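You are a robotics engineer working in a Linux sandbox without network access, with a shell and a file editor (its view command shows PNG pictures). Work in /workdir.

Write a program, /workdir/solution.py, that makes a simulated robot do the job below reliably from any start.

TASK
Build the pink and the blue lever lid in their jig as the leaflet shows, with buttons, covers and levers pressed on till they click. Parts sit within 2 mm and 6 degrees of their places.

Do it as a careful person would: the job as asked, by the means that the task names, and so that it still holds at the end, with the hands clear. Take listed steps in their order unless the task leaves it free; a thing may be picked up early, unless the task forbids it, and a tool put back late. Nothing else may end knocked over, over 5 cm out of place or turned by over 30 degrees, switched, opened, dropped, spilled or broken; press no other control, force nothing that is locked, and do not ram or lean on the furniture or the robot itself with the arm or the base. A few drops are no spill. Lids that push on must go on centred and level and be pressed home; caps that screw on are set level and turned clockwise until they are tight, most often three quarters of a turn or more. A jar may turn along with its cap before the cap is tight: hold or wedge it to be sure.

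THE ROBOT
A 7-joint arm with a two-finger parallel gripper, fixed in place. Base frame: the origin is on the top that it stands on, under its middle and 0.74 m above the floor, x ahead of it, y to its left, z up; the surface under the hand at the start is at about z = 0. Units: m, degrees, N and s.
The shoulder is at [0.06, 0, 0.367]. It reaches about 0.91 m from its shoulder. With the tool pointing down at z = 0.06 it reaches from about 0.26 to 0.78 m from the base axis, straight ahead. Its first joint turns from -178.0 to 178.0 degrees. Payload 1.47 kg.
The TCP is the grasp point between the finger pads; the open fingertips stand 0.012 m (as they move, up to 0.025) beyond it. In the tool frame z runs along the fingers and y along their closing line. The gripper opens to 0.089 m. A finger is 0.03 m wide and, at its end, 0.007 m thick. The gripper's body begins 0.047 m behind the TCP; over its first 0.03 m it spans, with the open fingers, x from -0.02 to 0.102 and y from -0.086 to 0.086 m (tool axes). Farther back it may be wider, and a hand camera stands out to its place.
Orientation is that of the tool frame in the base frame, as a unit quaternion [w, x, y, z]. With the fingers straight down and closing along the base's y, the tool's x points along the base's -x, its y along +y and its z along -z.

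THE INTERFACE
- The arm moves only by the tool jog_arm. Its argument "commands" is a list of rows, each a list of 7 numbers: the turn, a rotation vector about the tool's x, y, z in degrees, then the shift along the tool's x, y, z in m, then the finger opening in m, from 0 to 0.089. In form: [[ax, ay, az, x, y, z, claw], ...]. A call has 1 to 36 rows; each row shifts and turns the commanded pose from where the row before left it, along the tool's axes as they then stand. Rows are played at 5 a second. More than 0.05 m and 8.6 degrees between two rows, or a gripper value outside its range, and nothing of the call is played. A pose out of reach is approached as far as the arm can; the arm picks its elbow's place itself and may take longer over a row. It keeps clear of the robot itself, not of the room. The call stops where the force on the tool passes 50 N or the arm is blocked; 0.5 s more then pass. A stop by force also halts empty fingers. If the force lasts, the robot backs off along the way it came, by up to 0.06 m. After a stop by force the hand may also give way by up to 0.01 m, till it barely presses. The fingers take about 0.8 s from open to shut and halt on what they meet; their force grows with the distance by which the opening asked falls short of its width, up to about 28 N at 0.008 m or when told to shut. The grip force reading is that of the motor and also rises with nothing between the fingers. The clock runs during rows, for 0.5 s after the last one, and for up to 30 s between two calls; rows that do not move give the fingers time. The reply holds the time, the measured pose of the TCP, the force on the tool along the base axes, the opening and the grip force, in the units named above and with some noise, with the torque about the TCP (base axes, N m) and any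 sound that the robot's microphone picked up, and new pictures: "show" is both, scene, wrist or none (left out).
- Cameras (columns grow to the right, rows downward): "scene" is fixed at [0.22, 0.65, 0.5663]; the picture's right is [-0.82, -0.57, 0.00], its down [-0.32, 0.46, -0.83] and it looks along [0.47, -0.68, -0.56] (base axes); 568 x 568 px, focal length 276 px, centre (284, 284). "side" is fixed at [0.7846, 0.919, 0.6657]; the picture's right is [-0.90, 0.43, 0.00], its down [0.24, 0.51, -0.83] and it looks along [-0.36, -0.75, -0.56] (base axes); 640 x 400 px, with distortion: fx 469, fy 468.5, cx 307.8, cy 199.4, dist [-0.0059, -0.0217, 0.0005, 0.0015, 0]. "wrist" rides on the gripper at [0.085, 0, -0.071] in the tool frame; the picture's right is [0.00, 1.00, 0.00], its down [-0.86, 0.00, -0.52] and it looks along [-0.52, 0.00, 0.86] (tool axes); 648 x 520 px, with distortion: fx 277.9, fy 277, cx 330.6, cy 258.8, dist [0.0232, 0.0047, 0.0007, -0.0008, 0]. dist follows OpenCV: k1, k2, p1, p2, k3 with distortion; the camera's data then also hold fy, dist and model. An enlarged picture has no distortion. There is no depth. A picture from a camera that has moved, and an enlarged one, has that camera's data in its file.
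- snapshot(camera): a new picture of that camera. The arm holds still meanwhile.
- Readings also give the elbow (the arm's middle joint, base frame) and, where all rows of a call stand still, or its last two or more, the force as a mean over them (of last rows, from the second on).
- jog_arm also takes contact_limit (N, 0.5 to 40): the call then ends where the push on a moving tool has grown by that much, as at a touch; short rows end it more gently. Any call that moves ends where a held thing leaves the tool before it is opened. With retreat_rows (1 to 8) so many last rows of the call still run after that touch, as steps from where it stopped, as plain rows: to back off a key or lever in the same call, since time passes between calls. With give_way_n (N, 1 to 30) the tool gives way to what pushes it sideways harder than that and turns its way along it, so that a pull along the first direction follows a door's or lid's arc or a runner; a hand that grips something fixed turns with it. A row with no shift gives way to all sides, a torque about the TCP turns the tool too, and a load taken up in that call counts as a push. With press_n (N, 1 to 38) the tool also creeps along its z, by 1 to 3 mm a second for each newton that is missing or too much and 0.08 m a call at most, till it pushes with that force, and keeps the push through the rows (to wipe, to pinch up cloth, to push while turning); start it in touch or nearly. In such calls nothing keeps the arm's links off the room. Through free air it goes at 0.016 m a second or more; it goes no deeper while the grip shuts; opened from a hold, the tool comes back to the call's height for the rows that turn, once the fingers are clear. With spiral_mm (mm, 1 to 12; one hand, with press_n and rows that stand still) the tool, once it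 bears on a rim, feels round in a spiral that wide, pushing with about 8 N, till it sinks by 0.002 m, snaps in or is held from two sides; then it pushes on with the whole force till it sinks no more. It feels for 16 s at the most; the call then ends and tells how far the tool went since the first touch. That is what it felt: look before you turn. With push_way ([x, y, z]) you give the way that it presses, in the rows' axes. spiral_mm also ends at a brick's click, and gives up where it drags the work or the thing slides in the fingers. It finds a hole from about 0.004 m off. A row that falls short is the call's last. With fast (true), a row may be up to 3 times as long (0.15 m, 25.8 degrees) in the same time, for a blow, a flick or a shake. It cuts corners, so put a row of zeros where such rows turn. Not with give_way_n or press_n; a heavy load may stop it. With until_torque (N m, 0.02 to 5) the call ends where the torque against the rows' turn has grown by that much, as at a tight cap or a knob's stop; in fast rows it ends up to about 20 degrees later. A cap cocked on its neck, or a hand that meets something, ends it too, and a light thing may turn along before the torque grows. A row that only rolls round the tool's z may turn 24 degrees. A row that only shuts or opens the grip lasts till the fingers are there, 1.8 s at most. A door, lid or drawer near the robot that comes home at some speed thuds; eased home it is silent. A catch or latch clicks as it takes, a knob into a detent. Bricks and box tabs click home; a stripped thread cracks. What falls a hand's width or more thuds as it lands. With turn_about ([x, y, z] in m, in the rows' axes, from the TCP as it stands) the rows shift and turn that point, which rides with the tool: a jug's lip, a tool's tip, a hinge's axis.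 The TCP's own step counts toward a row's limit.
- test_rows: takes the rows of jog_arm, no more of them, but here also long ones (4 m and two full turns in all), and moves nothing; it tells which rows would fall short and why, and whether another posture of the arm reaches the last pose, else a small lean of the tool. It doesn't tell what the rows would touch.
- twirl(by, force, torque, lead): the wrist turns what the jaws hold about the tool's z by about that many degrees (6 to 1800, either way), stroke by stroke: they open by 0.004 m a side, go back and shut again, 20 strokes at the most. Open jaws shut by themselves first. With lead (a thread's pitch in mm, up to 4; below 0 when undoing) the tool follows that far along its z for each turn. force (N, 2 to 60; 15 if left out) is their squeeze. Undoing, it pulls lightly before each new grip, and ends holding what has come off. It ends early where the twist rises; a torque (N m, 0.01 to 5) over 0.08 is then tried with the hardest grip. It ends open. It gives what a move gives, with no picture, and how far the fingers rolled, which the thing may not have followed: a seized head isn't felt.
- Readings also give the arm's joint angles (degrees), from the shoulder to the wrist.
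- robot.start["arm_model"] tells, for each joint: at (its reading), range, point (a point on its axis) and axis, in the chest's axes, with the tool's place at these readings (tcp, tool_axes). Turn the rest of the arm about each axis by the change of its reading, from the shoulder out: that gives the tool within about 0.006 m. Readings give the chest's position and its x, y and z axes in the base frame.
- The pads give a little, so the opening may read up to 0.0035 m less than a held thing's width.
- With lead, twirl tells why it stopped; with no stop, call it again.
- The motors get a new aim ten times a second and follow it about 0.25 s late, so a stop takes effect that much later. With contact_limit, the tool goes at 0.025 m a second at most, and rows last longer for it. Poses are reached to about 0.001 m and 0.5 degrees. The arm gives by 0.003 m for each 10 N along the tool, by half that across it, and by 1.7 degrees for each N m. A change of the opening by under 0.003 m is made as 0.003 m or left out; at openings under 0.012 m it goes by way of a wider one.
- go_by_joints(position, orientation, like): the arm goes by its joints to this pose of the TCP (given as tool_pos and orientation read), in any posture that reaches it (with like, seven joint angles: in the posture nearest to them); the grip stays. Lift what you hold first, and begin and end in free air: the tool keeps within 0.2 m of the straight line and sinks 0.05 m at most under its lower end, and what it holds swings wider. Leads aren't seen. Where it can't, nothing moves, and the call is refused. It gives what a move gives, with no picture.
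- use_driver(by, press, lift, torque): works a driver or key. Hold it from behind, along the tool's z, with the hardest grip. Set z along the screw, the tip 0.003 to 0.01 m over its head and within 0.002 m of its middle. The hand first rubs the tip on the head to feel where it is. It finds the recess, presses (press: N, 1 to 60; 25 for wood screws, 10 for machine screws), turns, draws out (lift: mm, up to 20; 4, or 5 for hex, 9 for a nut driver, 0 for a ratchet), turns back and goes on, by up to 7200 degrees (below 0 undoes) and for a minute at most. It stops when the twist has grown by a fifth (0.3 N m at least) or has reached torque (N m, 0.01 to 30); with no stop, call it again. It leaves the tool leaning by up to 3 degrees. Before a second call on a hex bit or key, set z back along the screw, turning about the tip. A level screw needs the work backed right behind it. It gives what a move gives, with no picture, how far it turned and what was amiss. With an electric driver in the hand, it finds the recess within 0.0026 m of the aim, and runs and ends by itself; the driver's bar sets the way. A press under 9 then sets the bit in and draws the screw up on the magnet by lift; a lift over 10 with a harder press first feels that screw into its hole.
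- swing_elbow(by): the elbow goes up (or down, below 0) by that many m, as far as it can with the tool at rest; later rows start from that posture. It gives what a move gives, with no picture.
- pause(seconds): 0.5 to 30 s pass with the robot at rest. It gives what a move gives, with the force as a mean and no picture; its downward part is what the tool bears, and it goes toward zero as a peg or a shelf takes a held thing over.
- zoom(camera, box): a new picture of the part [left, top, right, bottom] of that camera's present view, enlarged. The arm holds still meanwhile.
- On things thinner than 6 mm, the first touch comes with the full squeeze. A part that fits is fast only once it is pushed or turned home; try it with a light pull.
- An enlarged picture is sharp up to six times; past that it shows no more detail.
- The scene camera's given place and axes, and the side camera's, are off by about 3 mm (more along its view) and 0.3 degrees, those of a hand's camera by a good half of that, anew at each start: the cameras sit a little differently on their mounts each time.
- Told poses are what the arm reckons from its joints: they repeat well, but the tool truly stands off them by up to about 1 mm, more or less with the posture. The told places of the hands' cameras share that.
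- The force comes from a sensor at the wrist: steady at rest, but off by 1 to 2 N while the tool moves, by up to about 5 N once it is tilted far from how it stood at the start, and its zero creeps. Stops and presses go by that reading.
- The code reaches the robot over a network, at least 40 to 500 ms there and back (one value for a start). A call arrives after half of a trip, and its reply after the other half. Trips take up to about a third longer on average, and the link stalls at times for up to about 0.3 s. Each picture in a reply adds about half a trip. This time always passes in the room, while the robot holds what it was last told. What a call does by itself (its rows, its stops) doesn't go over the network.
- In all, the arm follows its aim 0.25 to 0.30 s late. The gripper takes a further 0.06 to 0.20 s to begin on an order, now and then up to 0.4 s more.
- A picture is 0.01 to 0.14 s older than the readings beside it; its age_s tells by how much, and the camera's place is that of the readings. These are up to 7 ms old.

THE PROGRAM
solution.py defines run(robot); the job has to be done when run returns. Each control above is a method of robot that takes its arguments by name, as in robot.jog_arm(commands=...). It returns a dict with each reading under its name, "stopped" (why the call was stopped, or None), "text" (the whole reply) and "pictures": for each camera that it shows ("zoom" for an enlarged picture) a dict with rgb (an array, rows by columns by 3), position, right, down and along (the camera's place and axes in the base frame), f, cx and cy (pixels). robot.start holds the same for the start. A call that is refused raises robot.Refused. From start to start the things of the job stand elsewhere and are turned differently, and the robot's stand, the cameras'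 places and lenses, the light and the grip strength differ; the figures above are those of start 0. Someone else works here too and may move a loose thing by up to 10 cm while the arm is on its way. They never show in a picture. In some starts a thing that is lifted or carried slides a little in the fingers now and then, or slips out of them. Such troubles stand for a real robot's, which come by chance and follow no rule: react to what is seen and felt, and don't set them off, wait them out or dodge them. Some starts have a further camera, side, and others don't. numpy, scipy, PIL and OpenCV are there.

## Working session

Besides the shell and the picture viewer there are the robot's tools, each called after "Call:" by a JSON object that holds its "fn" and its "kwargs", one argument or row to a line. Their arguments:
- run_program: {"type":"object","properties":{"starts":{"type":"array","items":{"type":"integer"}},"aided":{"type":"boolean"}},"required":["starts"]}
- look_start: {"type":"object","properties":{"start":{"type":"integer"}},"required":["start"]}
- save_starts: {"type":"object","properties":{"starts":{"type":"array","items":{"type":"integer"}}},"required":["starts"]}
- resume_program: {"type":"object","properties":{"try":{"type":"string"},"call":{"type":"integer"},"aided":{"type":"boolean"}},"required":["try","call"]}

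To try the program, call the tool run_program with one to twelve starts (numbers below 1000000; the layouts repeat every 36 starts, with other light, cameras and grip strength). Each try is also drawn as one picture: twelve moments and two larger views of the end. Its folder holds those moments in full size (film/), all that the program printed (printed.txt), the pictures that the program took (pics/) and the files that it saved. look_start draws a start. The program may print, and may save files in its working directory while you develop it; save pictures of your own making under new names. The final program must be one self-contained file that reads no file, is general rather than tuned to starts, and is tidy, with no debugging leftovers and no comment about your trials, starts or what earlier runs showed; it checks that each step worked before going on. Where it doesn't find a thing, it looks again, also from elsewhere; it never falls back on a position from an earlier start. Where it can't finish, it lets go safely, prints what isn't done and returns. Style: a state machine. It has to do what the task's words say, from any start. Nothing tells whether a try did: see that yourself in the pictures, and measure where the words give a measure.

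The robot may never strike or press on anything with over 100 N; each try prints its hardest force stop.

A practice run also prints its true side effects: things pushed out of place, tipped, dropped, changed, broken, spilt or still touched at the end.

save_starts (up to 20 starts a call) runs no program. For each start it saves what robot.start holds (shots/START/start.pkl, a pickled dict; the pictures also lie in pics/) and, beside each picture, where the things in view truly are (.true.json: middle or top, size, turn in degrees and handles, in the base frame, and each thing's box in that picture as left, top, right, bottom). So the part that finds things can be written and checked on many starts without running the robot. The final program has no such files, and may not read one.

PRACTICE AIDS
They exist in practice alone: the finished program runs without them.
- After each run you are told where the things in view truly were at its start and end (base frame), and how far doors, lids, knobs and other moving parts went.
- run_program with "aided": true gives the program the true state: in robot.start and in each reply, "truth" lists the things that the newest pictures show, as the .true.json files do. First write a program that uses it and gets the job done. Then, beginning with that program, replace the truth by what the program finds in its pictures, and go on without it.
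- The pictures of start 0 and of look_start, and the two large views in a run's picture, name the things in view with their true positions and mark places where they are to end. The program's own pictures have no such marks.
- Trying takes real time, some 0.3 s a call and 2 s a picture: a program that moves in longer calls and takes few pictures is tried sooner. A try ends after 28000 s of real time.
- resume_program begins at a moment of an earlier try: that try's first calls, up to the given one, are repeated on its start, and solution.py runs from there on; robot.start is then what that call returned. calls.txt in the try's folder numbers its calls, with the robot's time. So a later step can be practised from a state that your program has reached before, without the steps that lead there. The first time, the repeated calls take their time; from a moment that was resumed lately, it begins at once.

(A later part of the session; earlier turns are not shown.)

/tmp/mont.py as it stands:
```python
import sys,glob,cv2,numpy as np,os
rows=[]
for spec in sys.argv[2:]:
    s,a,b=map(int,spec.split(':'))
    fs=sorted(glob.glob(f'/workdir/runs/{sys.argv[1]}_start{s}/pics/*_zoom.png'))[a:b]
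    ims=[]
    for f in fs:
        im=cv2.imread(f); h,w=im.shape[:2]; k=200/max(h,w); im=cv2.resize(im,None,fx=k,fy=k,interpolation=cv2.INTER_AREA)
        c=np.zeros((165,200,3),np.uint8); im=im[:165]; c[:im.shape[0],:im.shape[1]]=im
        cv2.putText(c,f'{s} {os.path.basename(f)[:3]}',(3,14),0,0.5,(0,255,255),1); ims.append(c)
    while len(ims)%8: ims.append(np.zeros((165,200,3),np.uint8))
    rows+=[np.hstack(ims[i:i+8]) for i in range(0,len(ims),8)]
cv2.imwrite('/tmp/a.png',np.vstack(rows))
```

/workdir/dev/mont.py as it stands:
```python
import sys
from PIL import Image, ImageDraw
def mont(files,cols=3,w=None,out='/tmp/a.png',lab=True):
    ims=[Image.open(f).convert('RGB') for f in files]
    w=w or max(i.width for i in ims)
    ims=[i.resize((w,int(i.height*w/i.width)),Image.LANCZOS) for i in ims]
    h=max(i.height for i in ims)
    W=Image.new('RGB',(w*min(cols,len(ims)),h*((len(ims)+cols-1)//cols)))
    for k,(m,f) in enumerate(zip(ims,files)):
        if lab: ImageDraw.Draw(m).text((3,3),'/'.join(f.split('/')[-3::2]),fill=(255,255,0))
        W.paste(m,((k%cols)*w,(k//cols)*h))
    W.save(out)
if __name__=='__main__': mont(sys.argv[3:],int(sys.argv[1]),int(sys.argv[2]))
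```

Call:
{"fn": "run_program", "kwargs": {
  "starts": [185,186,187,188,189,190,191,192,193,194,195,196]
}}

```text
start 185: the program ran to its end; ended at 1153 s after 620 calls; force stops 0; side effects: none; picture: runs/092_start185/film.png
truly, at the start (base frame, m): lid valve middle [0.365, 0.22, 0.023], turned 42.0 degrees; valve seal middle [0.536, 0.145, 0.006], turned -20.0 degrees; lid stopper middle [0.398, -0.064, 0.012], turned 56.0 degrees; valve spring middle [0.452, -0.007, 0.008], turned 163.0 degrees; lid valve middle [0.173, -0.104, 0.023], turned -86.0 degrees; valve seal middle [0.336, -0.027, 0.006], turned 8.0 degrees; lid stopper middle [0.29, -0.141, 0.012], turned -13.0 degrees; valve spring middle [0.185, 0.079, 0.008], turned -149.0 degrees; valve button middle [0.493, 0.349, 0.006], turned -165.0 degrees; lid cover middle [0.607, 0.375, 0.014], turned 110.0 degrees; lid lever middle [0.479, 0.379, 0.01], turned -58.0 degrees; valve button middle [0.088, -0.361, 0.006], turned -96.0 degrees; lid cover middle [0.448, 0.092, 0.014], turned -17.0 degrees; lid lever middle [0.193, -0.321, 0.005], turned -147.0 degrees
truly, at the end (base frame, m): lid valve middle [0.339, 0.107, 0.035], turned 21.0 degrees; valve seal middle [0.261, 0.028, 0.022], turned -28.0 degrees; lid stopper middle [0.339, 0.107, 0.032], turned 89.0 degrees; valve spring middle [0.261, 0.029, 0.041], turned 174.0 degrees; lid valve middle [0.261, 0.028, 0.035], turned -43.0 degrees; valve seal middle [0.339, 0.106, 0.022], turned 29.0 degrees; lid stopper middle [0.261, 0.028, 0.032], turned 24.0 degrees; valve spring middle [0.339, 0.106, 0.041], turned -159.0 degrees; lid cover middle [0.34, 0.106, 0.052], turned -46.0 degrees; lid lever middle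 [0.325, 0.121, 0.063], turned -46.0 degrees; valve button middle [0.339, 0.107, 0.056], turned 6.0 degrees; lid cover middle [0.262, 0.027, 0.052], turned -44.0 degrees; lid lever middle [0.247, 0.042, 0.063], turned -44.0 degrees; leaflet middle [0.522, -0.155, 0.133], turned -135.0 degrees
button of the blue lid: it is not where it seemed to be
button of the blue lid: it is not where it seemed to be
lever of the blue lid: it did not click
Both lids are built.

start 186: the program ran to its end; ended at 753 s after 404 calls; force stops 0; side effects: none; picture: runs/092_start186/film.png
truly, at the start (base frame, m): lid valve middle [0.579, 0.233, 0.023], turned -22.0 degrees; valve seal middle [0.436, 0.236, 0.006], turned -145.0 degrees; lid stopper middle [0.522, 0.026, 0.012], turned -147.0 degrees; valve spring middle [0.579, 0.159, 0.008], turned -153.0 degrees; lid valve middle [0.314, -0.232, 0.023], turned -59.0 degrees; valve seal middle [0.239, -0.059, 0.006], turned -128.0 degrees; lid stopper middle [0.377, -0.321, 0.012], turned -161.0 degrees; valve spring middle [0.356, -0.168, 0.008], turned -123.0 degrees; valve button middle [0.734, 0.11, 0.006], turned -35.0 degrees; lid cover middle [0.484, 0.35, 0.014], turned -76.0 degrees; lid lever middle [0.695, 0.256, 0.005], turned 108.0 degrees; valve button middle [0.38, -0.131, 0.006], turned 77.0 degrees; lid cover middle [0.43, -0.045, 0.014], turned 110.0 degrees; lid lever middle [0.272, -0.198, 0.006], turned -139.0 degrees
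truly, at the end (base frame, m): lid valve middle [0.41, 0.106, 0.035], turned -23.0 degrees; valve seal middle [0.41, 0.106, 0.022], turned -161.0 degrees; lid stopper middle [0.411, 0.106, 0.032], turned -132.0 degrees; valve spring middle [0.411, 0.106, 0.041], turned -175.0 degrees; lid valve middle [0.333, 0.029, 0.035], turned -3.0 degrees; valve seal middle [0.333, 0.028, 0.022], turned -94.0 degrees; lid stopper middle [0.333, 0.028, 0.032], turned -126.0 degrees; valve spring middle [0.333, 0.029, 0.041], turned -92.0 degrees; valve button middle [0.788, 0.05, 0.007], turned -145.0 degrees; lid cover middle [0.484, 0.35, 0.014], turned -76.0 degrees; lid lever middle [0.695, 0.256, 0.005], turned 108.0 degrees; valve button middle [0.41, 0.106, 0.056], turned 113.0 degrees; lid cover middle [0.43, -0.045, 0.014], turned 110.0 degrees; lid lever middle [0.272, -0.198, 0.006], turned -139.0 degrees; leaflet middle [0.604, -0.105, 0.133], turned -135.0 degrees
seal of the blue lid: the fingers did not close on it
seal of the blue lid: it is no longer where it was
button of the blue lid: a move ended early (stopped in row 2: the held thing left the tool; the commanded pose is now the measured one)
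button of the blue lid: the hand cannot get at it
button of the blue lid: the hand cannot get at it
button of the blue lid: the hand cannot get at it
button of the blue lid: the hand cannot get at it
button of the blue lid: the hand cannot get at it
button of the blue lid: the hand cannot get at it
Not done: button of the blue lid, cover of the pink lid, cover of the blue lid, lever of the pink lid, lever of the blue lid

start 187: the program ran to its end; ended at 722 s after 488 calls; force stops 1, the hardest at 50 N; side effects: none; picture: runs/092_start187/film.png
truly, at the start (base frame, m): lid valve middle [0.373, 0.147, 0.023], turned 64.0 degrees; valve seal middle [0.583, 0.342, 0.006], turned 141.0 degrees; lid stopper middle [0.522, 0.074, 0.012], turned 179.0 degrees; valve spring middle [0.467, 0.3, 0.008], turned -32.0 degrees; lid valve middle [0.373, -0.132, 0.023], turned -71.0 degrees; valve seal middle [0.308, -0.433, 0.006], turned -81.0 degrees; lid stopper middle [0.428, -0.035, 0.012], turned 8.0 degrees; valve spring middle [0.324, -0.19, 0.008], turned 166.0 degrees; valve button middle [0.436, 0.106, 0.006], turned -81.0 degrees; lid cover middle [0.732, 0.007, 0.014], turned -169.0 degrees; lid lever middle [0.666, 0.171, 0.005], turned -121.0 degrees; valve button middle [0.189, -0.051, 0.006], turned 112.0 degrees; lid cover middle [0.234, -0.172, 0.014], turned -46.0 degrees; lid lever middle [0.273, -0.329, 0.005], turned 79.0 degrees; leaflet middle [0.522, -0.225, 0.133], turned -135.0 degrees
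truly, at the end (base frame, m): lid valve middle [0.262, -0.043, 0.035], turned 43.0 degrees; valve seal middle [0.262, -0.043, 0.022], turned 92.0 degrees; lid stopper middle [0.339, 0.036, 0.032], turned 174.0 degrees; valve spring middle [0.262, -0.042, 0.041], turned -153.0 degrees; lid valve middle [0.339, 0.036, 0.035], turned -46.0 degrees; valve seal middle [0.339, 0.035, 0.022], turned -18.0 degrees; lid stopper middle [0.262, -0.043, 0.032], turned -1.0 degrees; valve spring middle [0.338, 0.036, 0.041], turned -140.0 degrees; valve button middle [0.262, -0.043, 0.056], turned -48.0 degrees; lid cover middle [0.34, 0.034, 0.052], turned -45.0 degrees; lid lever middle [0.325, 0.049, 0.063], turned -45.0 degrees; valve button middle [0.339, 0.036, 0.056], turned 137.0 degrees; lid cover middle [0.263, -0.044, 0.052], turned -46.0 degrees; lid lever middle [0.248, -0.029, 0.063], turned -45.0 degrees; leaflet middle [0.522, -0.225, 0.133], turned -135.0 degrees
lever of the pink lid: it did not click
Both lids are built.

start 188: the program ran to its end; ended at 639 s after 453 calls; force stops 0; side effects: none; picture: runs/092_start188/film.png
truly, at the start (base frame, m): lid valve middle [0.358, 0.602, 0.023], turned -167.0 degrees; valve seal middle [0.425, 0.696, 0.006], turned 65.0 degrees; lid stopper middle [0.521, 0.515, 0.012], turned 168.0 degrees; valve spring middle [0.459, 0.496, 0.008], turned -137.0 degrees; lid valve middle [0.282, 0.004, 0.023], turned 82.0 degrees; valve seal middle [0.383, 0.266, 0.006], turned -24.0 degrees; lid stopper middle [0.411, 0.177, 0.012], turned 158.0 degrees; valve spring middle [0.353, 0.13, 0.008], turned -167.0 degrees; valve button middle [0.224, 0.46, 0.006], turned 103.0 degrees; lid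 cover middle [0.269, 0.599, 0.014], turned 142.0 degrees; lid lever middle [0.365, 0.453, 0.005], turned -167.0 degrees; valve button middle [0.424, 0.07, 0.006], turned -15.0 degrees; lid cover middle [0.521, -0.116, 0.014], turned -105.0 degrees; lid lever middle [0.309, 0.085, 0.005], turned -165.0 degrees; leaflet middle [0.572, 0.233, 0.133], turned -90.0 degrees
truly, at the end (base frame, m): lid valve middle [0.264, 0.205, 0.035], turned 174.0 degrees; valve seal middle [0.264, 0.205, 0.022], turned -6.0 degrees; lid stopper middle [0.265, 0.316, 0.032], turned 176.0 degrees; valve spring middle [0.264, 0.206, 0.041], turned -146.0 degrees; lid valve middle [0.265, 0.316, 0.035], turned 135.0 degrees; valve seal middle [0.265, 0.316, 0.022], turned -10.0 degrees; lid stopper middle [0.264, 0.205, 0.032], turned 176.0 degrees; valve spring middle [0.265, 0.315, 0.041], turned -116.0 degrees; valve button middle [0.265, 0.316, 0.056], turned 92.0 degrees; lid cover middle [0.267, 0.316, 0.052], turned -2.0 degrees; lid lever middle [0.246, 0.316, 0.063], turned -2.0 degrees; valve button middle [0.264, 0.205, 0.056], turned 17.0 degrees; lid cover middle [0.266, 0.205, 0.052], turned 0.0 degrees; lid lever middle [0.245, 0.205, 0.063], turned 1.0 degrees; leaflet middle [0.572, 0.233, 0.133], turned -90.0 degrees
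Both lids are built.

start 189: the program ran to its end; ended at 697 s after 444 calls; force stops 0; side effects: none; picture: runs/092_start189/film.png
truly, at the start (base frame, m): lid valve middle [0.676, 0.349, 0.023], turned -96.0 degrees; valve seal middle [0.716, 0.218, 0.006], turned 79.0 degrees; lid stopper middle [0.525, 0.32, 0.012], turned 41.0 degrees; valve spring middle [0.571, -0.041, 0.008], turned -177.0 degrees; lid valve middle [0.386, -0.227, 0.023], turned 110.0 degrees; valve seal middle [0.477, -0.017, 0.006], turned -46.0 degrees; lid stopper middle [0.555, 0.024, 0.012], turned 149.0 degrees; valve spring middle [0.366, -0.325, 0.008], turned 2.0 degrees; valve button middle [0.522, 0.203, 0.006], turned 103.0 degrees; lid cover middle [0.632, 0.107, 0.014], turned 7.0 degrees; lid lever middle [0.771, 0.076, 0.005], turned -69.0 degrees; valve button middle [0.379, -0.166, 0.006], turned -106.0 degrees; lid cover middle [0.405, -0.091, 0.014], turned 141.0 degrees; lid lever middle [0.255, -0.314, 0.005], turned -147.0 degrees
truly, at the end (base frame, m): lid valve middle [0.368, -0.006, 0.035], turned -135.0 degrees; valve seal middle [0.368, -0.007, 0.022], turned 64.0 degrees; lid stopper middle [0.445, 0.071, 0.032], turned 16.0 degrees; valve spring middle [0.444, 0.071, 0.041], turned -166.0 degrees; lid valve middle [0.445, 0.071, 0.035], turned 156.0 degrees; valve seal middle [0.445, 0.071, 0.022], turned -31.0 degrees; lid stopper middle [0.368, -0.006, 0.032], turned 140.0 degrees; valve spring middle [0.367, -0.006, 0.041], turned 47.0 degrees; valve button middle [0.368, -0.006, 0.056], turned 79.0 degrees; lid cover middle [0.446, 0.07, 0.052], turned -44.0 degrees; lid lever middle [0.431, 0.085, 0.063],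 turned -44.0 degrees; valve button middle [0.445, 0.071, 0.056], turned -73.0 degrees; lid cover middle [0.369, -0.008, 0.052], turned -45.0 degrees; lid lever middle [0.354, 0.008, 0.063], turned -46.0 degrees; leaflet middle [0.603, -0.215, 0.133], turned -135.0 degrees
Both lids are built.

start 190: the program ran to its end; ended at 700 s after 476 calls; force stops 0; side effects: none; picture: runs/092_start190/film.png
truly, at the start (base frame, m): lid valve middle [0.515, 0.377, 0.023], turned -57.0 degrees; valve seal middle [0.426, 0.246, 0.006], turned -69.0 degrees; lid stopper middle [0.364, 0.454, 0.012], turned 151.0 degrees; valve spring middle [0.573, 0.357, 0.008], turned 161.0 degrees; lid valve middle [0.263, -0.182, 0.023], turned 19.0 degrees; valve seal middle [0.382, 0.045, 0.006], turned -163.0 degrees; lid stopper middle [0.353, 0.124, 0.012], turned -6.0 degrees; valve spring middle [0.162, 0.012, 0.008], turned -156.0 degrees; valve button middle [0.503, 0.282, 0.006], turned 57.0 degrees; lid cover middle [0.732, 0.321, 0.014], turned 89.0 degrees; lid lever middle [0.598, 0.481, 0.005], turned 14.0 degrees; lid cover middle [0.274, 0.009, 0.014], turned 42.0 degrees; lid lever middle [0.226, -0.07, 0.018], turned -45.0 degrees; leaflet middle [0.561, 0.023, 0.133], turned -134.0 degrees
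truly, at the end (base frame, m): lid valve middle [0.374, 0.283, 0.035], turned -67.0 degrees; valve seal middle [0.374, 0.282, 0.022], turned -66.0 degrees; lid stopper middle [0.374, 0.283, 0.032], turned 135.0 degrees; valve spring middle [0.374, 0.282, 0.041], turned 168.0 degrees; lid valve middle [0.297, 0.205, 0.035], turned 105.0 degrees; valve seal middle [0.297, 0.205, 0.022], turned -129.0 degrees; lid stopper middle [0.296, 0.205, 0.032], turned 9.0 degrees; valve spring middle [0.296, 0.204, 0.041], turned -94.0 degrees; valve button middle [0.374, 0.283, 0.056], turned 58.0 degrees; lid cover middle [0.376, 0.281, 0.052], turned -46.0 degrees; lid lever middle [0.361, 0.297, 0.063], turned -45.0 degrees; lid cover middle [0.298, 0.203, 0.052], turned -45.0 degrees; lid lever middle [0.283, 0.219, 0.063], turned -45.0 degrees; leaflet middle [0.561, 0.023, 0.133], turned -134.0 degrees
Both lids are built.

start 191: the program ran to its end; ended at 716 s after 496 calls; force stops 0; side effects: none; picture: runs/092_start191/film.png
truly, at the start (base frame, m): lid valve middle [0.453, 0.0, 0.023], turned 87.0 degrees; valve seal middle [0.523, 0.467, 0.006], turned -129.0 degrees; lid stopper middle [0.482, 0.342, 0.012], turned 47.0 degrees; valve spring middle [0.509, 0.012, 0.008], turned -52.0 degrees; lid valve middle [0.306, 0.281, 0.023], turned 70.0 degrees; valve seal middle [0.345, 0.014, 0.006], turned 32.0 degrees; lid stopper middle [0.407, -0.06, 0.012], turned 113.0 degrees; valve spring middle [0.288, -0.202, 0.008], turned -113.0 degrees; valve button middle [0.535, 0.271, 0.006], turned -89.0 degrees; lid cover middle [0.582, 0.151, 0.014], turned -21.0 degrees; lid lever middle [0.487, 0.139, 0.005], turned -12.0 degrees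; valve button middle [0.319, -0.035, 0.006], turned 117.0 degrees; lid cover middle [0.222, -0.065, 0.014], turned -150.0 degrees; lid lever middle [0.372, -0.003, 0.005], turned -118.0 degrees; leaflet middle [0.558, -0.119, 0.133], turned -135.0 degrees
truly, at the end (base frame, m): lid valve middle [0.297, 0.064, 0.035], turned 93.0 degrees; valve seal middle [0.297, 0.064, 0.022], turned -164.0 degrees; lid stopper middle [0.374, 0.141, 0.032], turned 31.0 degrees; valve spring middle [0.374, 0.141, 0.041], turned -20.0 degrees; lid valve middle [0.374, 0.141, 0.035], turned 73.0 degrees; valve seal middle [0.374, 0.141, 0.022], turned 55.0 degrees; lid stopper middle [0.297, 0.064, 0.032], turned 138.0 degrees; valve spring middle [0.297, 0.064, 0.041], turned -68.0 degrees; valve button middle [0.297, 0.064, 0.056], turned -104.0 degrees; lid cover middle [0.376, 0.14, 0.052], turned -44.0 degrees; lid lever middle [0.36, 0.155, 0.063], turned -44.0 degrees; valve button middle [0.374, 0.141, 0.056], turned 152.0 degrees; lid cover middle [0.298, 0.063, 0.052], turned -45.0 degrees; lid lever middle [0.283, 0.078, 0.063], turned -44.0 degrees; leaflet middle [0.558, -0.119, 0.133], turned -135.0 degrees
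valve of the pink lid: the fingers did not close on it
valve of the pink lid: it is no longer where it was
valve of the pink lid: a move ended early (the held thing left the tool; the commanded pose is now the measured one)
Both lids are built.

start 192: the program ran to its end; ended at 756 s after 492 calls; force stops 1, the hardest at 50 N; side effects: none; picture: runs/092_start192/film.png
truly, at the start (base frame, m): lid valve middle [0.533, 0.128, 0.023], turned -149.0 degrees; valve seal middle [0.599, 0.345, 0.006], turned 2.0 degrees; lid stopper middle [0.497, 0.278, 0.012], turned -169.0 degrees; valve spring middle [0.685, 0.421, 0.008], turned 162.0 degrees; lid valve middle [0.464, 0.101, 0.023], turned 146.0 degrees; valve seal middle [0.303, 0.016, 0.006], turned -135.0 degrees; lid stopper middle [0.362, -0.047, 0.012], turned -136.0 degrees; valve spring middle [0.195, -0.007, 0.008], turned 6.0 degrees; valve button middle [0.607, 0.161, 0.006], turned 146.0 degrees; lid cover middle [0.366, 0.336, 0.014], turned 171.0 degrees; lid lever middle [0.747, 0.372, 0.005], turned 43.0 degrees; valve button middle [0.45, -0.008, 0.006], turned 23.0 degrees; lid cover middle [0.331, -0.117, 0.014], turned -43.0 degrees; lid lever middle [0.264, -0.248, 0.005], turned 69.0 degrees; leaflet middle [0.523, -0.142, 0.133], turned -137.0 degrees
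truly, at the end (base frame, m): lid valve middle [0.332, 0.1, 0.035], turned -149.0 degrees; valve seal middle [0.332, 0.099, 0.022], turned -15.0 degrees; lid stopper middle [0.409, 0.177, 0.032], turned -177.0 degrees; valve spring middle [0.333, 0.099, 0.041], turned 134.0 degrees; lid valve middle [0.41, 0.177, 0.035], turned 160.0 degrees; valve seal middle [0.409, 0.177, 0.022], turned -112.0 degrees; lid stopper middle [0.332, 0.1, 0.032], turned -114.0 degrees; valve spring middle [0.409, 0.177, 0.041], turned 31.0 degrees; valve button middle [0.332, 0.1, 0.056], turned 147.0 degrees; lid cover middle [0.411, 0.175, 0.052], turned -48.0 degrees; lid lever middle [0.396, 0.191, 0.063], turned -48.0 degrees; valve button middle [0.41, 0.177, 0.056], turned 50.0 degrees; lid cover middle [0.334, 0.099, 0.052], turned -46.0 degrees; lid lever middle [0.319, 0.114, 0.063], turned -46.0 degrees; leaflet middle [0.523, -0.142, 0.133], turned -137.0 degrees
first look: a move ended early (the force on the tool passed its limit at 50 N (the readings are from after the stop); the commanded pose is now the measured one)
Both lids are built.

start 193: the program ran to its end; ended at 736 s after 484 calls; force stops 0; side effects: none; picture: runs/092_start193/film.png
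truly, at the start (base frame, m): lid valve middle [0.496, 0.485, 0.023], turned 79.0 degrees; valve seal middle [0.665, 0.521, 0.006], turned -154.0 degrees; lid stopper middle [0.434, 0.182, 0.012], turned -28.0 degrees; valve spring middle [0.592, 0.45, 0.008], turned -115.0 degrees; lid valve middle [0.249, 0.1, 0.023], turned 145.0 degrees; valve seal middle [0.177, 0.025, 0.006], turned -157.0 degrees; lid stopper middle [0.34, 0.07, 0.012], turned 32.0 degrees; valve spring middle [0.182, 0.227, 0.008], turned 66.0 degrees; valve button middle [0.483, 0.229, 0.006], turned -44.0 degrees; lid cover middle [0.568, 0.266, 0.014], turned 41.0 degrees; lid lever middle [0.717, 0.32, 0.005], turned 9.0 degrees; valve button middle [0.375, 0.127, 0.006], turned -5.0 degrees; lid cover middle [0.262, 0.001, 0.014], turned -44.0 degrees; lid lever middle [0.292, -0.085, 0.005], turned 70.0 degrees
truly, at the end (base frame, m): lid valve middle [0.297, 0.205, 0.035], turned 64.0 degrees; valve seal middle [0.297, 0.205, 0.022], turned -87.0 degrees; lid stopper middle [0.375, 0.283, 0.032], turned -13.0 degrees; valve spring middle [0.297, 0.205, 0.041], turned -108.0 degrees; lid valve middle [0.375, 0.283, 0.035], turned 158.0 degrees; valve seal middle [0.375, 0.283, 0.022], turned 132.0 degrees; lid stopper middle [0.297, 0.206, 0.032], turned 52.0 degrees; valve spring middle [0.375, 0.283, 0.041], turned 43.0 degrees; valve button middle [0.297, 0.205, 0.056], turned -34.0 degrees; lid cover middle [0.376, 0.282, 0.052], turned -44.0 degrees; lid lever middle [0.361, 0.297, 0.063], turned -44.0 degrees; valve button middle [0.375, 0.283, 0.056], turned 11.0 degrees; lid cover middle [0.298, 0.204, 0.052], turned -44.0 degrees; lid lever middle [0.283, 0.219, 0.063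], turned -44.0 degrees; leaflet middle [0.568, 0.053, 0.133], turned -133.0 degrees
Both lids are built.

start 194: the program ran to its end; ended at 750 s after 419 calls; force stops 0; side effects: none; picture: runs/092_start194/film.png
truly, at the start (base frame, m): lid valve middle [0.42, 0.258, 0.023], turned -151.0 degrees; valve seal middle [0.499, 0.453, 0.006], turned 10.0 degrees; lid stopper middle [0.185, 0.475, 0.012], turned 126.0 degrees; valve spring middle [0.354, 0.239, 0.008], turned -177.0 degrees; lid valve middle [0.398, -0.026, 0.023], turned 58.0 degrees; valve seal middle [0.423, 0.155, 0.006], turned -62.0 degrees; lid stopper middle [0.28, -0.117, 0.012], turned 167.0 degrees; valve spring middle [0.324, 0.038, 0.008], turned 141.0 degrees; valve button middle [0.307, 0.289, 0.006], turned -170.0 degrees; lid cover middle [0.41, 0.594, 0.014], turned -110.0 degrees; lid lever middle [0.306, 0.335, 0.005], turned -166.0 degrees; valve button middle [0.326, -0.041, 0.006], turned -68.0 degrees; lid cover middle [0.375, -0.283, 0.014], turned 22.0 degrees; lid lever middle [0.474, -0.113, 0.005], turned -108.0 degrees; leaflet middle [0.575, 0.158, 0.133], turned -89.0 degrees
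truly, at the end (base frame, m): lid valve middle [0.264, 0.215, 0.035], turned -141.0 degrees; valve seal middle [0.266, 0.105, 0.022], turned -9.0 degrees; lid stopper middle [0.264, 0.215, 0.032], turned 93.0 degrees; valve spring middle [0.264, 0.215, 0.041], turned -163.0 degrees; lid valve middle [0.266, 0.105, 0.035], turned 88.0 degrees; valve seal middle [0.265, 0.215, 0.022], turned -43.0 degrees; lid stopper middle [0.266, 0.105, 0.032], turned -137.0 degrees; valve button middle [0.264, 0.215, 0.056], turned -171.0 degrees; lid cover middle [0.266, 0.215, 0.052], turned -2.0 degrees; lid lever middle [0.244, 0.216, 0.063], turned -2.0 degrees; valve button middle [0.266, 0.105, 0.056], turned -37.0 degrees; lid cover middle [0.268, 0.105, 0.052], turned 1.0 degrees; lid lever middle [0.246, 0.105, 0.063], turned 2.0 degrees; leaflet middle [0.575, 0.158, 0.133], turned -89.0 degrees
Both lids are built.

start 195: the program ran to its end; ended at 628 s after 441 calls; force stops 0; side effects: none; picture: runs/092_start195/film.png
truly, at the start (base frame, m): lid valve middle [0.44, -0.017, 0.023], turned -31.0 degrees; valve seal middle [0.635, 0.253, 0.006], turned -75.0 degrees; lid stopper middle [0.567, 0.061, 0.012], turned 26.0 degrees; valve spring middle [0.374, -0.04, 0.008], turned 123.0 degrees; lid valve middle [0.513, 0.009, 0.023], turned -148.0 degrees; valve seal middle [0.477, -0.068, 0.006], turned -111.0 degrees; lid stopper middle [0.408, -0.105, 0.012], turned 152.0 degrees; valve spring middle [0.294, -0.105, 0.008], turned 36.0 degrees; valve button middle [0.723, 0.134, 0.006], turned -24.0 degrees; lid cover middle [0.406, 0.299, 0.014], turned 175.0 degrees; lid lever middle [0.67, 0.124, 0.005], turned -33.0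 degrees; valve button middle [0.303, -0.065, 0.006], turned -69.0 degrees; lid cover middle [0.34, -0.19, 0.014], turned -36.0 degrees; lid lever middle [0.236, -0.305, 0.005], turned 83.0 degrees; leaflet middle [0.593, -0.155, 0.133], turned -135.0 degrees
truly, at the end (base frame, m): lid valve middle [0.409, 0.106, 0.035], turned 1.0 degrees; valve seal middle [0.332, 0.029, 0.022], turned -97.0 degrees; lid stopper middle [0.409, 0.107, 0.032], turned 45.0 degrees; valve spring middle [0.41, 0.107, 0.041], turned 163.0 degrees; lid valve middle [0.332, 0.029, 0.035], turned -163.0 degrees; valve seal middle [0.409, 0.106, 0.022], turned -81.0 degrees; lid stopper middle [0.332, 0.029, 0.032], turned 176.0 degrees; valve spring middle [0.332, 0.028, 0.041], turned 78.0 degrees; valve button middle [0.332, 0.029, 0.056], turned -34.0 degrees; lid cover middle [0.411, 0.105, 0.052], turned -44.0 degrees; lid lever middle [0.395, 0.12, 0.063], turned -44.0 degrees; valve button middle [0.409, 0.106, 0.056], turned -28.0 degrees; lid cover middle [0.333, 0.027, 0.052], turned -44.0 degrees; lid lever middle [0.318, 0.042, 0.063], turned -44.0 degrees; leaflet middle [0.593, -0.155, 0.133], turned -135.0 degrees
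Both lids are built.

start 196: the program ran to its end; ended at 828 s after 498 calls; force stops 0; side effects: none; picture: runs/092_start196/film.png
truly, at the start (base frame, m): lid valve middle [0.727, 0.295, 0.023], turned 170.0 degrees; valve seal middle [0.618, 0.462, 0.006], turned 53.0 degrees; lid stopper middle [0.484, 0.23, 0.012], turned 111.0 degrees; valve spring middle [0.557, 0.334, 0.008], turned -150.0 degrees; lid valve middle [0.358, 0.078, 0.023], turned -73.0 degrees; valve seal middle [0.203, -0.229, 0.006], turned -94.0 degrees; lid stopper middle [0.454, 0.087, 0.012], turned 100.0 degrees; valve spring middle [0.278, 0.026, 0.008], turned 87.0 degrees; valve button middle [0.559, 0.25, 0.006], turned -31.0 degrees; lid cover middle [0.453, 0.429, 0.014], turned 124.0 degrees; lid lever middle [0.582, 0.441, 0.005], turned -14.0 degrees; valve button middle [0.27, -0.128, 0.006], turned 22.0 degrees; lid cover middle [0.313, -0.047, 0.014], turned 149.0 degrees; lid lever middle [0.229, 0.114, 0.012], turned -110.0 degrees
truly, at the end (base frame, m): lid valve middle [0.296, 0.135, 0.035], turned 168.0 degrees; valve seal middle [0.374, 0.212, 0.022], turned 48.0 degrees; lid stopper middle [0.374, 0.212, 0.032], turned 115.0 degrees; valve spring middle [0.296, 0.134, 0.041], turned -152.0 degrees; lid valve middle [0.374, 0.212, 0.035], turned -59.0 degrees; valve seal middle [0.296, 0.135, 0.022], turned -12.0 degrees; lid stopper middle [0.296, 0.135, 0.032], turned 113.0 degrees; valve spring middle [0.374, 0.212, 0.041], turned 109.0 degrees; valve button middle [0.374, 0.212, 0.056], turned -27.0 degrees; lid cover middle [0.375, 0.21, 0.052], turned -46.0 degrees; lid lever middle [0.36, 0.225, 0.063], turned -45.0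 degrees; valve button middle [0.296, 0.135, 0.056], turned 86.0 degrees; lid cover middle [0.297, 0.133, 0.052], turned -47.0 degrees; lid lever middle [0.282, 0.149, 0.063], turned -47.0 degrees; leaflet middle [0.558, -0.049, 0.133], turned -135.0 degrees
lever of the blue lid: it did not click
Both lids are built.
```

```bash
cd /workdir; cmp solution.py dev/final_092.py && echo same; python3 /tmp/mont.py 092 190:-24:-12 194:-28:-16 185:-30:-14; head -30 runs/092_start192/calls.txt | cut -c1-260; cat runs/092_start192/printed.txt | head -30
```

```text
same
1 3.6 s jog_arm
2 5.6 s go_by_joints
3 7.0 s jog_arm
4 8.1 s pause
5 8.3 s zoom
6 11.3 s pause
7 11.4 s zoom
8 14.9 s go_by_joints
9 16.5 s jog_arm
10 17.6 s pause
11 17.8 s zoom
12 21.1 s go_by_joints
13 22.3 s pause
14 22.4 s zoom
15 25.7 s go_by_joints
16 27.0 s pause
17 27.2 s zoom
18 29.4 s jog_arm
19 31.9 s go_by_joints
20 33.0 s pause
21 33.2 s zoom
22 39.3 s pause
23 39.5 s zoom
24 41.9 s pause
25 42.0 s zoom
26 46.4 s pause
27 46.8 s zoom
28 50.6 s go_by_joints
29 51.8 s pause
30 52.0 s zoom
first look: a move ended early (the force on the tool passed its limit at 50 N (the readings are from after the stop); the commanded pose is now the measured one)
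Both lids are built.
```

View /tmp/a.png

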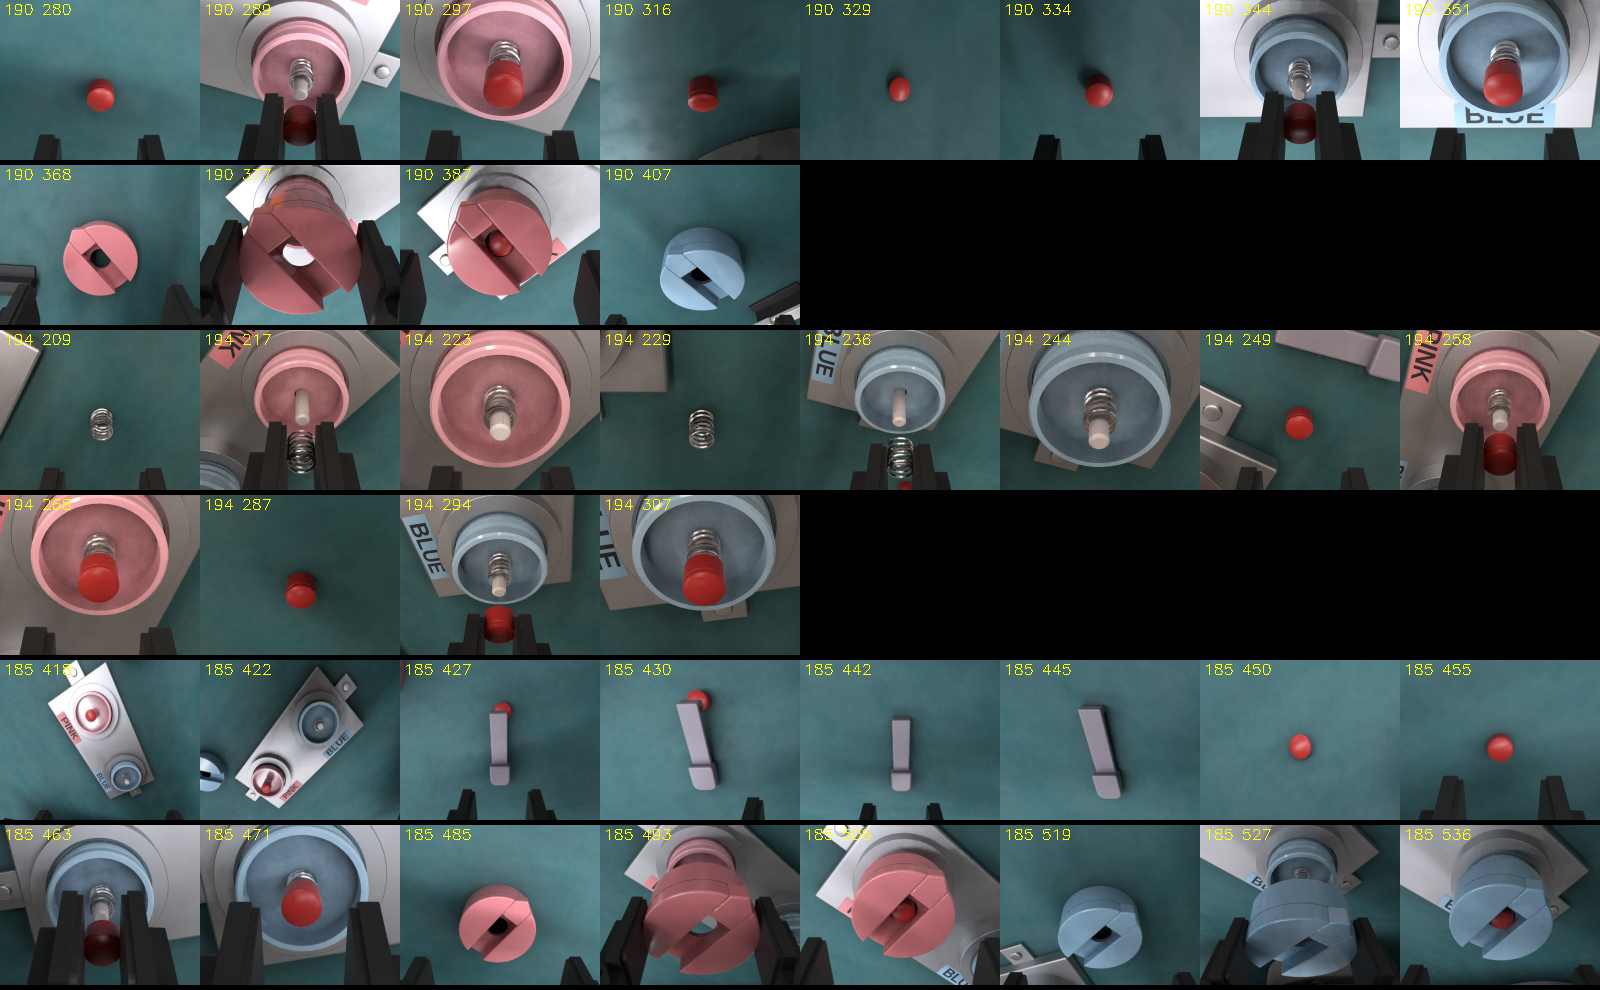

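```bash
cd /workdir; head -70 runs/092_start192/calls.txt | tr '\n' ';' | cut -c1-2000; echo; ls runs/092_start192/pics | head -40 | tr '\n' ' '; echo; cat dev/src/g_scouting.py
```

```text
1 3.6 s jog_arm;2 5.6 s go_by_joints;3 7.0 s jog_arm;4 8.1 s pause;5 8.3 s zoom;6 11.3 s pause;7 11.4 s zoom;8 14.9 s go_by_joints;9 16.5 s jog_arm;10 17.6 s pause;11 17.8 s zoom;12 21.1 s go_by_joints;13 22.3 s pause;14 22.4 s zoom;15 25.7 s go_by_joints;16 27.0 s pause;17 27.2 s zoom;18 29.4 s jog_arm;19 31.9 s go_by_joints;20 33.0 s pause;21 33.2 s zoom;22 39.3 s pause;23 39.5 s zoom;24 41.9 s pause;25 42.0 s zoom;26 46.4 s pause;27 46.8 s zoom;28 50.6 s go_by_joints;29 51.8 s pause;30 52.0 s zoom;31 57.3 s pause;32 57.5 s zoom;33 63.3 s pause;34 63.5 s zoom;35 69.6 s go_by_joints;36 70.7 s pause;37 70.9 s zoom;38 75.0 s pause;39 75.2 s zoom;40 79.8 s go_by_joints;41 81.2 s jog_arm;42 82.3 s pause;43 82.5 s zoom;44 90.2 s pause;45 90.4 s zoom;46 93.0 s jog_arm;47 95.2 s go_by_joints;48 97.4 s go_by_joints;49 98.5 s pause;50 98.7 s zoom;51 102.0 s pause;52 102.2 s zoom;53 104.6 s go_by_joints;54 105.7 s go_by_joints;55 107.5 s jog_arm;56 109.0 s jog_arm;57 110.3 s jog_arm;58 111.5 s pause;59 111.7 s zoom;60 115.7 s pause;61 115.9 s zoom;62 118.2 s pause;63 118.4 s zoom;64 121.0 s jog_arm;65 122.8 s go_by_joints;66 124.0 s pause;67 125.4 s jog_arm;68 126.5 s pause;69 126.7 s zoom;70 130.7 s pause;

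000_scene.json 000_scene.png 000_side.json 000_side.png 000_wrist.json 000_wrist.png 006_zoom.json 006_zoom.png 009_zoom.json 009_zoom.png 014_zoom.json 014_zoom.png 018_zoom.json 018_zoom.png 021_zoom.json 021_zoom.png 026_zoom.json 026_zoom.png 029_zoom.json 029_zoom.png 031_zoom.json 031_zoom.png 034_zoom.json 034_zoom.png 038_zoom.json 038_zoom.png 041_zoom.json 041_zoom.png 044_zoom.json 044_zoom.png 048_zoom.json 048_zoom.png 051_zoom.json 051_zoom.png 056_zoom.json 056_zoom.png 059_zoom.json 059_zoom.png 065_zoom.json 065_zoom.png 
# ---------------------------------------------------------------- scouting

Outlook = namedtuple("Outlook", "pose window shown")
SURE = 0.5  # the weight from which a sighting is trusted


class Scout:
    """Looks over the bench and keeps the room's list of loose things up to date."""
    WINDOWS = {300: (168, 20, 492, 280), 210: (116, 2, 544, 345)}  # by the hand's height

    def __init__(self, pilot, eye, leaflet):
        self.pilot, self.room, self.eye, self.leaflet = pilot, pilot.room, eye, leaflet
        self.kinds = [JIG_KIND]
        grid = moved(leaflet.pose, np.array(list(product(range(-570, 571, 30), range(-70, 651, 30), [0]))))
        free = (LEAFLET.distance(moved(inverse(leaflet.pose), grid)) > 12) & (STAND.distance(grid + 85 * Z) > 0)
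        self.spots = grid[free & (norm(grid - PIVOT, axis=1) < 850)]
        self.safe_spots = self.spots[MID_BENCH.distance(moved(inverse(leaflet.pose), self.spots)) < 0]
        self.outlooks = list(self.find_outlooks())

    def find_outlooks(self):
        azimuths = heading_of(self.spots.mean(0) - PIVOT) + np.arange(-105, 106, 15)
        for azimuth, radius, height, spin in product(azimuths, (230, 300, 380, 470, 560, 650), self.WINDOWS,
                                                     (0, -80, 80, -150, 150)):
            pose, window = from_polar(azimuth, radius, height, 0, 0, spin), self.WINDOWS[height]
            view = self.eye.preview(pose)
            pixels = view.project(self.spots)
            shown = ((pixels > np.add(window[:2], 14)) & (pixels < (window[2] - 14, min(window[3] - 14, 290)))).all(1)
            if shown.any() and self.pilot.hand_clearance(pose, OPEN) > 12:
                shown[shown] = view.shows(self.spots[shown] + 4 * Z, self.room.screens())
                yield Outlook(pose, window, shown)

    def search(self, found=None, focus=None):
        """Looks from one outlook after another, first round the focus, till found() holds, and tells whether it does.

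        With nothing to be found, it looks till it has covered the bench.
        """
        weights = np.ones(len(self.spots))
        if focus is not None:
            weights = 0.03 + np.exp(-norm((self.spots - focus)[:, :2], axis=1) / 90)
        for thing in self.room.loose:  # so that what is seen now counts for more
            thing.weight = min(thing.weight, 1)
        outlooks, pictures, checked = list(self.outlooks), 0, []
        while outlooks and pictures < 24:
            here = polar(self.pilot.arm.aim)
            ways = np.array([polar(outlook.pose) for outlook in outlooks]) - here
            efforts = 1 + 0.01 * abs(ways[:, 0]) + 0.001 * abs(ways[:, 5])
            gains = np.array([weights[outlook.shown].sum() for outlook in outlooks])
            if found() if found else gains.max() < 20:
                break
            outlook = outlooks.pop((gains / efforts).argmax())
            if not self.pilot.try_travel(outlook.pose, OPEN):
                continue
            pictures += 1
            _, doubts = self.register(self.eye.take(outlook.window))
            weights[outlook.shown] *= 0.02
            for doubt in doubts[:3]:
                known = any(thing.stands_over(doubt) and thing.weight > SURE for thing in self.room.loose)
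                if not (known or found and found()) and sum(norm(doubt - place) < 25 for place in checked) < 2:
                    checked.append(doubt)
                    self.register(self.eye.look_round(doubt, 40 + max(kind.shape.radius for kind in self.kinds)))
        return found and found()

    def visit(self, part):
        """Goes to a near outlook that shows as much as may be of the part against the bench."""
        def drawback(pose):
            view = self.eye.preview(pose)
            behind = moved(inverse(self.leaflet.pose), view.on_level(view.project(points), 0))
            shown = view.shows(points, self.room.screens()) & (BENCH.distance(behind) < 0)
            return norm(view.eye - part.middle) - 600 * shown.mean()
        points = moved(part.pose, part.shape.bounds.corners) + 8 * CUBE * (1, 1, 0)
        near = norm(self.spots - part.middle, axis=1).argsort()[:4]
        poses = [outlook.pose for outlook in self.outlooks if outlook.shown[near].any()]
        if not any(self.pilot.try_travel(pose, OPEN) for pose in sorted(poses, key=drawback)):
            self.room.loose.remove(part)
            raise NoWay("there is no place to look at it from")

    def register(self, view):
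        """Takes in what the view shows; gives the things seen and the doubtful places."""
        leaflet, spread = self.leaflet, (7, 5, 0, 0, 0, 0.8)
        found = fit(LEAFLET, leaflet.pose, [view.stencil], spread, self.room.screens(leaflet), axes=leaflet.pose)
        if found.seen * view.bench_scale > 300 and found.support > 0.55:
            leaflet.pose, leaflet.margin = found.pose, 2.5
        screens = self.room.screens()
        clear = bench_pixels(view, screens, leaflet.pose)
        things, doubts = sightings(view, self.kinds, screens, clear)
        known = [old for old in self.room.loose if not self.is_gone(old, view, clear)]
        fresh = []
        for thing in things:
            same = [old for old in known if old.overlaps(thing)]
            if thing.name == "cover" and tilt_of(thing.pose) < 40:
                thing.pose = pointed(thing, view)
            if thing.name == "lever":
                thing.tints = [tint_of(view, thing), *(tint for old in same for tint in old.tints)]
            if all(thing.weight > 0.7 * old.weight for old in same):
                known = [old for old in known if old not in same]
                fresh.append(thing)
        self.room.loose = known + fresh
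        note('  seen', *(f'{t.name} {t.colour} {show(t.pose)} {t.info} w{t.weight:.1f}{"" if t in fresh else " (old)"};' for t in things), 'doubts', *(d[:2].round() for d in doubts))  #dbg
        return things, doubts

    def examine(self, part):
        """The part as a close look from here shows it, or None."""
        self.room.loose.remove(part)
        view = self.eye.look_round(part.middle, part.shape.radius + 38)
        things = [] if part.perched else [thing for thing in self.register(view)[0] if thing in self.room.loose
                                          and (thing.name, thing.colour) == (part.name, part.colour)]
        found = min(things, key=lambda thing: norm(thing.middle - part.middle), default=None) or self.follow(part, view)
        if found:
            found.examined, found.weight = True, max(found.weight, 1)
            found.tints += part.tints * found.stands_over(part.middle)
            if found.overlaps(part) and abs(tilt_of(found.pose) - tilt_of(part.pose)) > 45:
                found.rivals.append(lying(part.shape, turn_of(part.pose), 0, found.middle))
            if not found.perched and (found.name == "lever" or found.rivals or abs(tilt_of(found.pose) - 90) < 5):
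                self.look_again(found, view)
        return found

    def follow(self, part, view):
        """The part where its edges show near its last place, though its colour does not; or None."""
        found = fit(part.shape, part.pose, [view], (2, 2, 0, 0, 0, 3), self.room.screens())
        note('  follow', show(found.pose), '%.2f' % found.support)  #dbg
        part = replace(part, pose=found.pose, tints=[], rivals=[])
        mistaken = [thing for thing in self.room.loose if thing.overlaps(part)]
        if found.support < (0.45 if mistaken else 0.25 if part.perched else 0.35):
            return None
        self.room.loose = [part, *(thing for thing in self.room.loose if thing not in mistaken)]
        return part

    def look_again(self, part, view):
        """Settles with a second view, from the side, how a part lies."""
        def parallax(pose):
            return min(15, norm(swing(unit(view.eye - part.middle), unit(self.eye.preview(pose).eye - part.middle))))
        start, is_lever = self.pilot.arm.aim, part.name == "lever"
        across = unit(np.cross(part.pose[:3, 0], Z)) if is_lever else start[:3, 1]
        poses = [frame(across * side + Z * rise) @ start for rise in (10, 40, 70) for side in (70, -70, 45, -45)]
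        poses = [pose for pose in poses if self.eye.preview(pose).frames(part.corners).all()]
        poses.sort(key=parallax, reverse=True)
        if any(self.pilot.hand_clearance(pose, self.pilot.arm.gap) > 10 and self.pilot.try_travel(pose)
               for pose in poses):
            views = [view, self.eye.look_round(part.middle, part.shape.radius + 25)]
            if part.name == "spring":
                part.pose = fit_spring(part, views, self.room.screens(), self.leaflet.pose)
            else:
                part.pose = (fit_lever if is_lever else fit_lie)(part, views, self.room.screens())
            self.pilot.travel(start)

    @staticmethod
    def is_gone(thing, view, clear):
        """Whether the view shows bare bench where the thing was."""
        if not view.frames(thing.corners).all():
            return False
        pixels = view.silhouette([thing])
        return clear[pixels].mean() > 0.7 and view.covered[pixels & clear].mean() < 0.15
```

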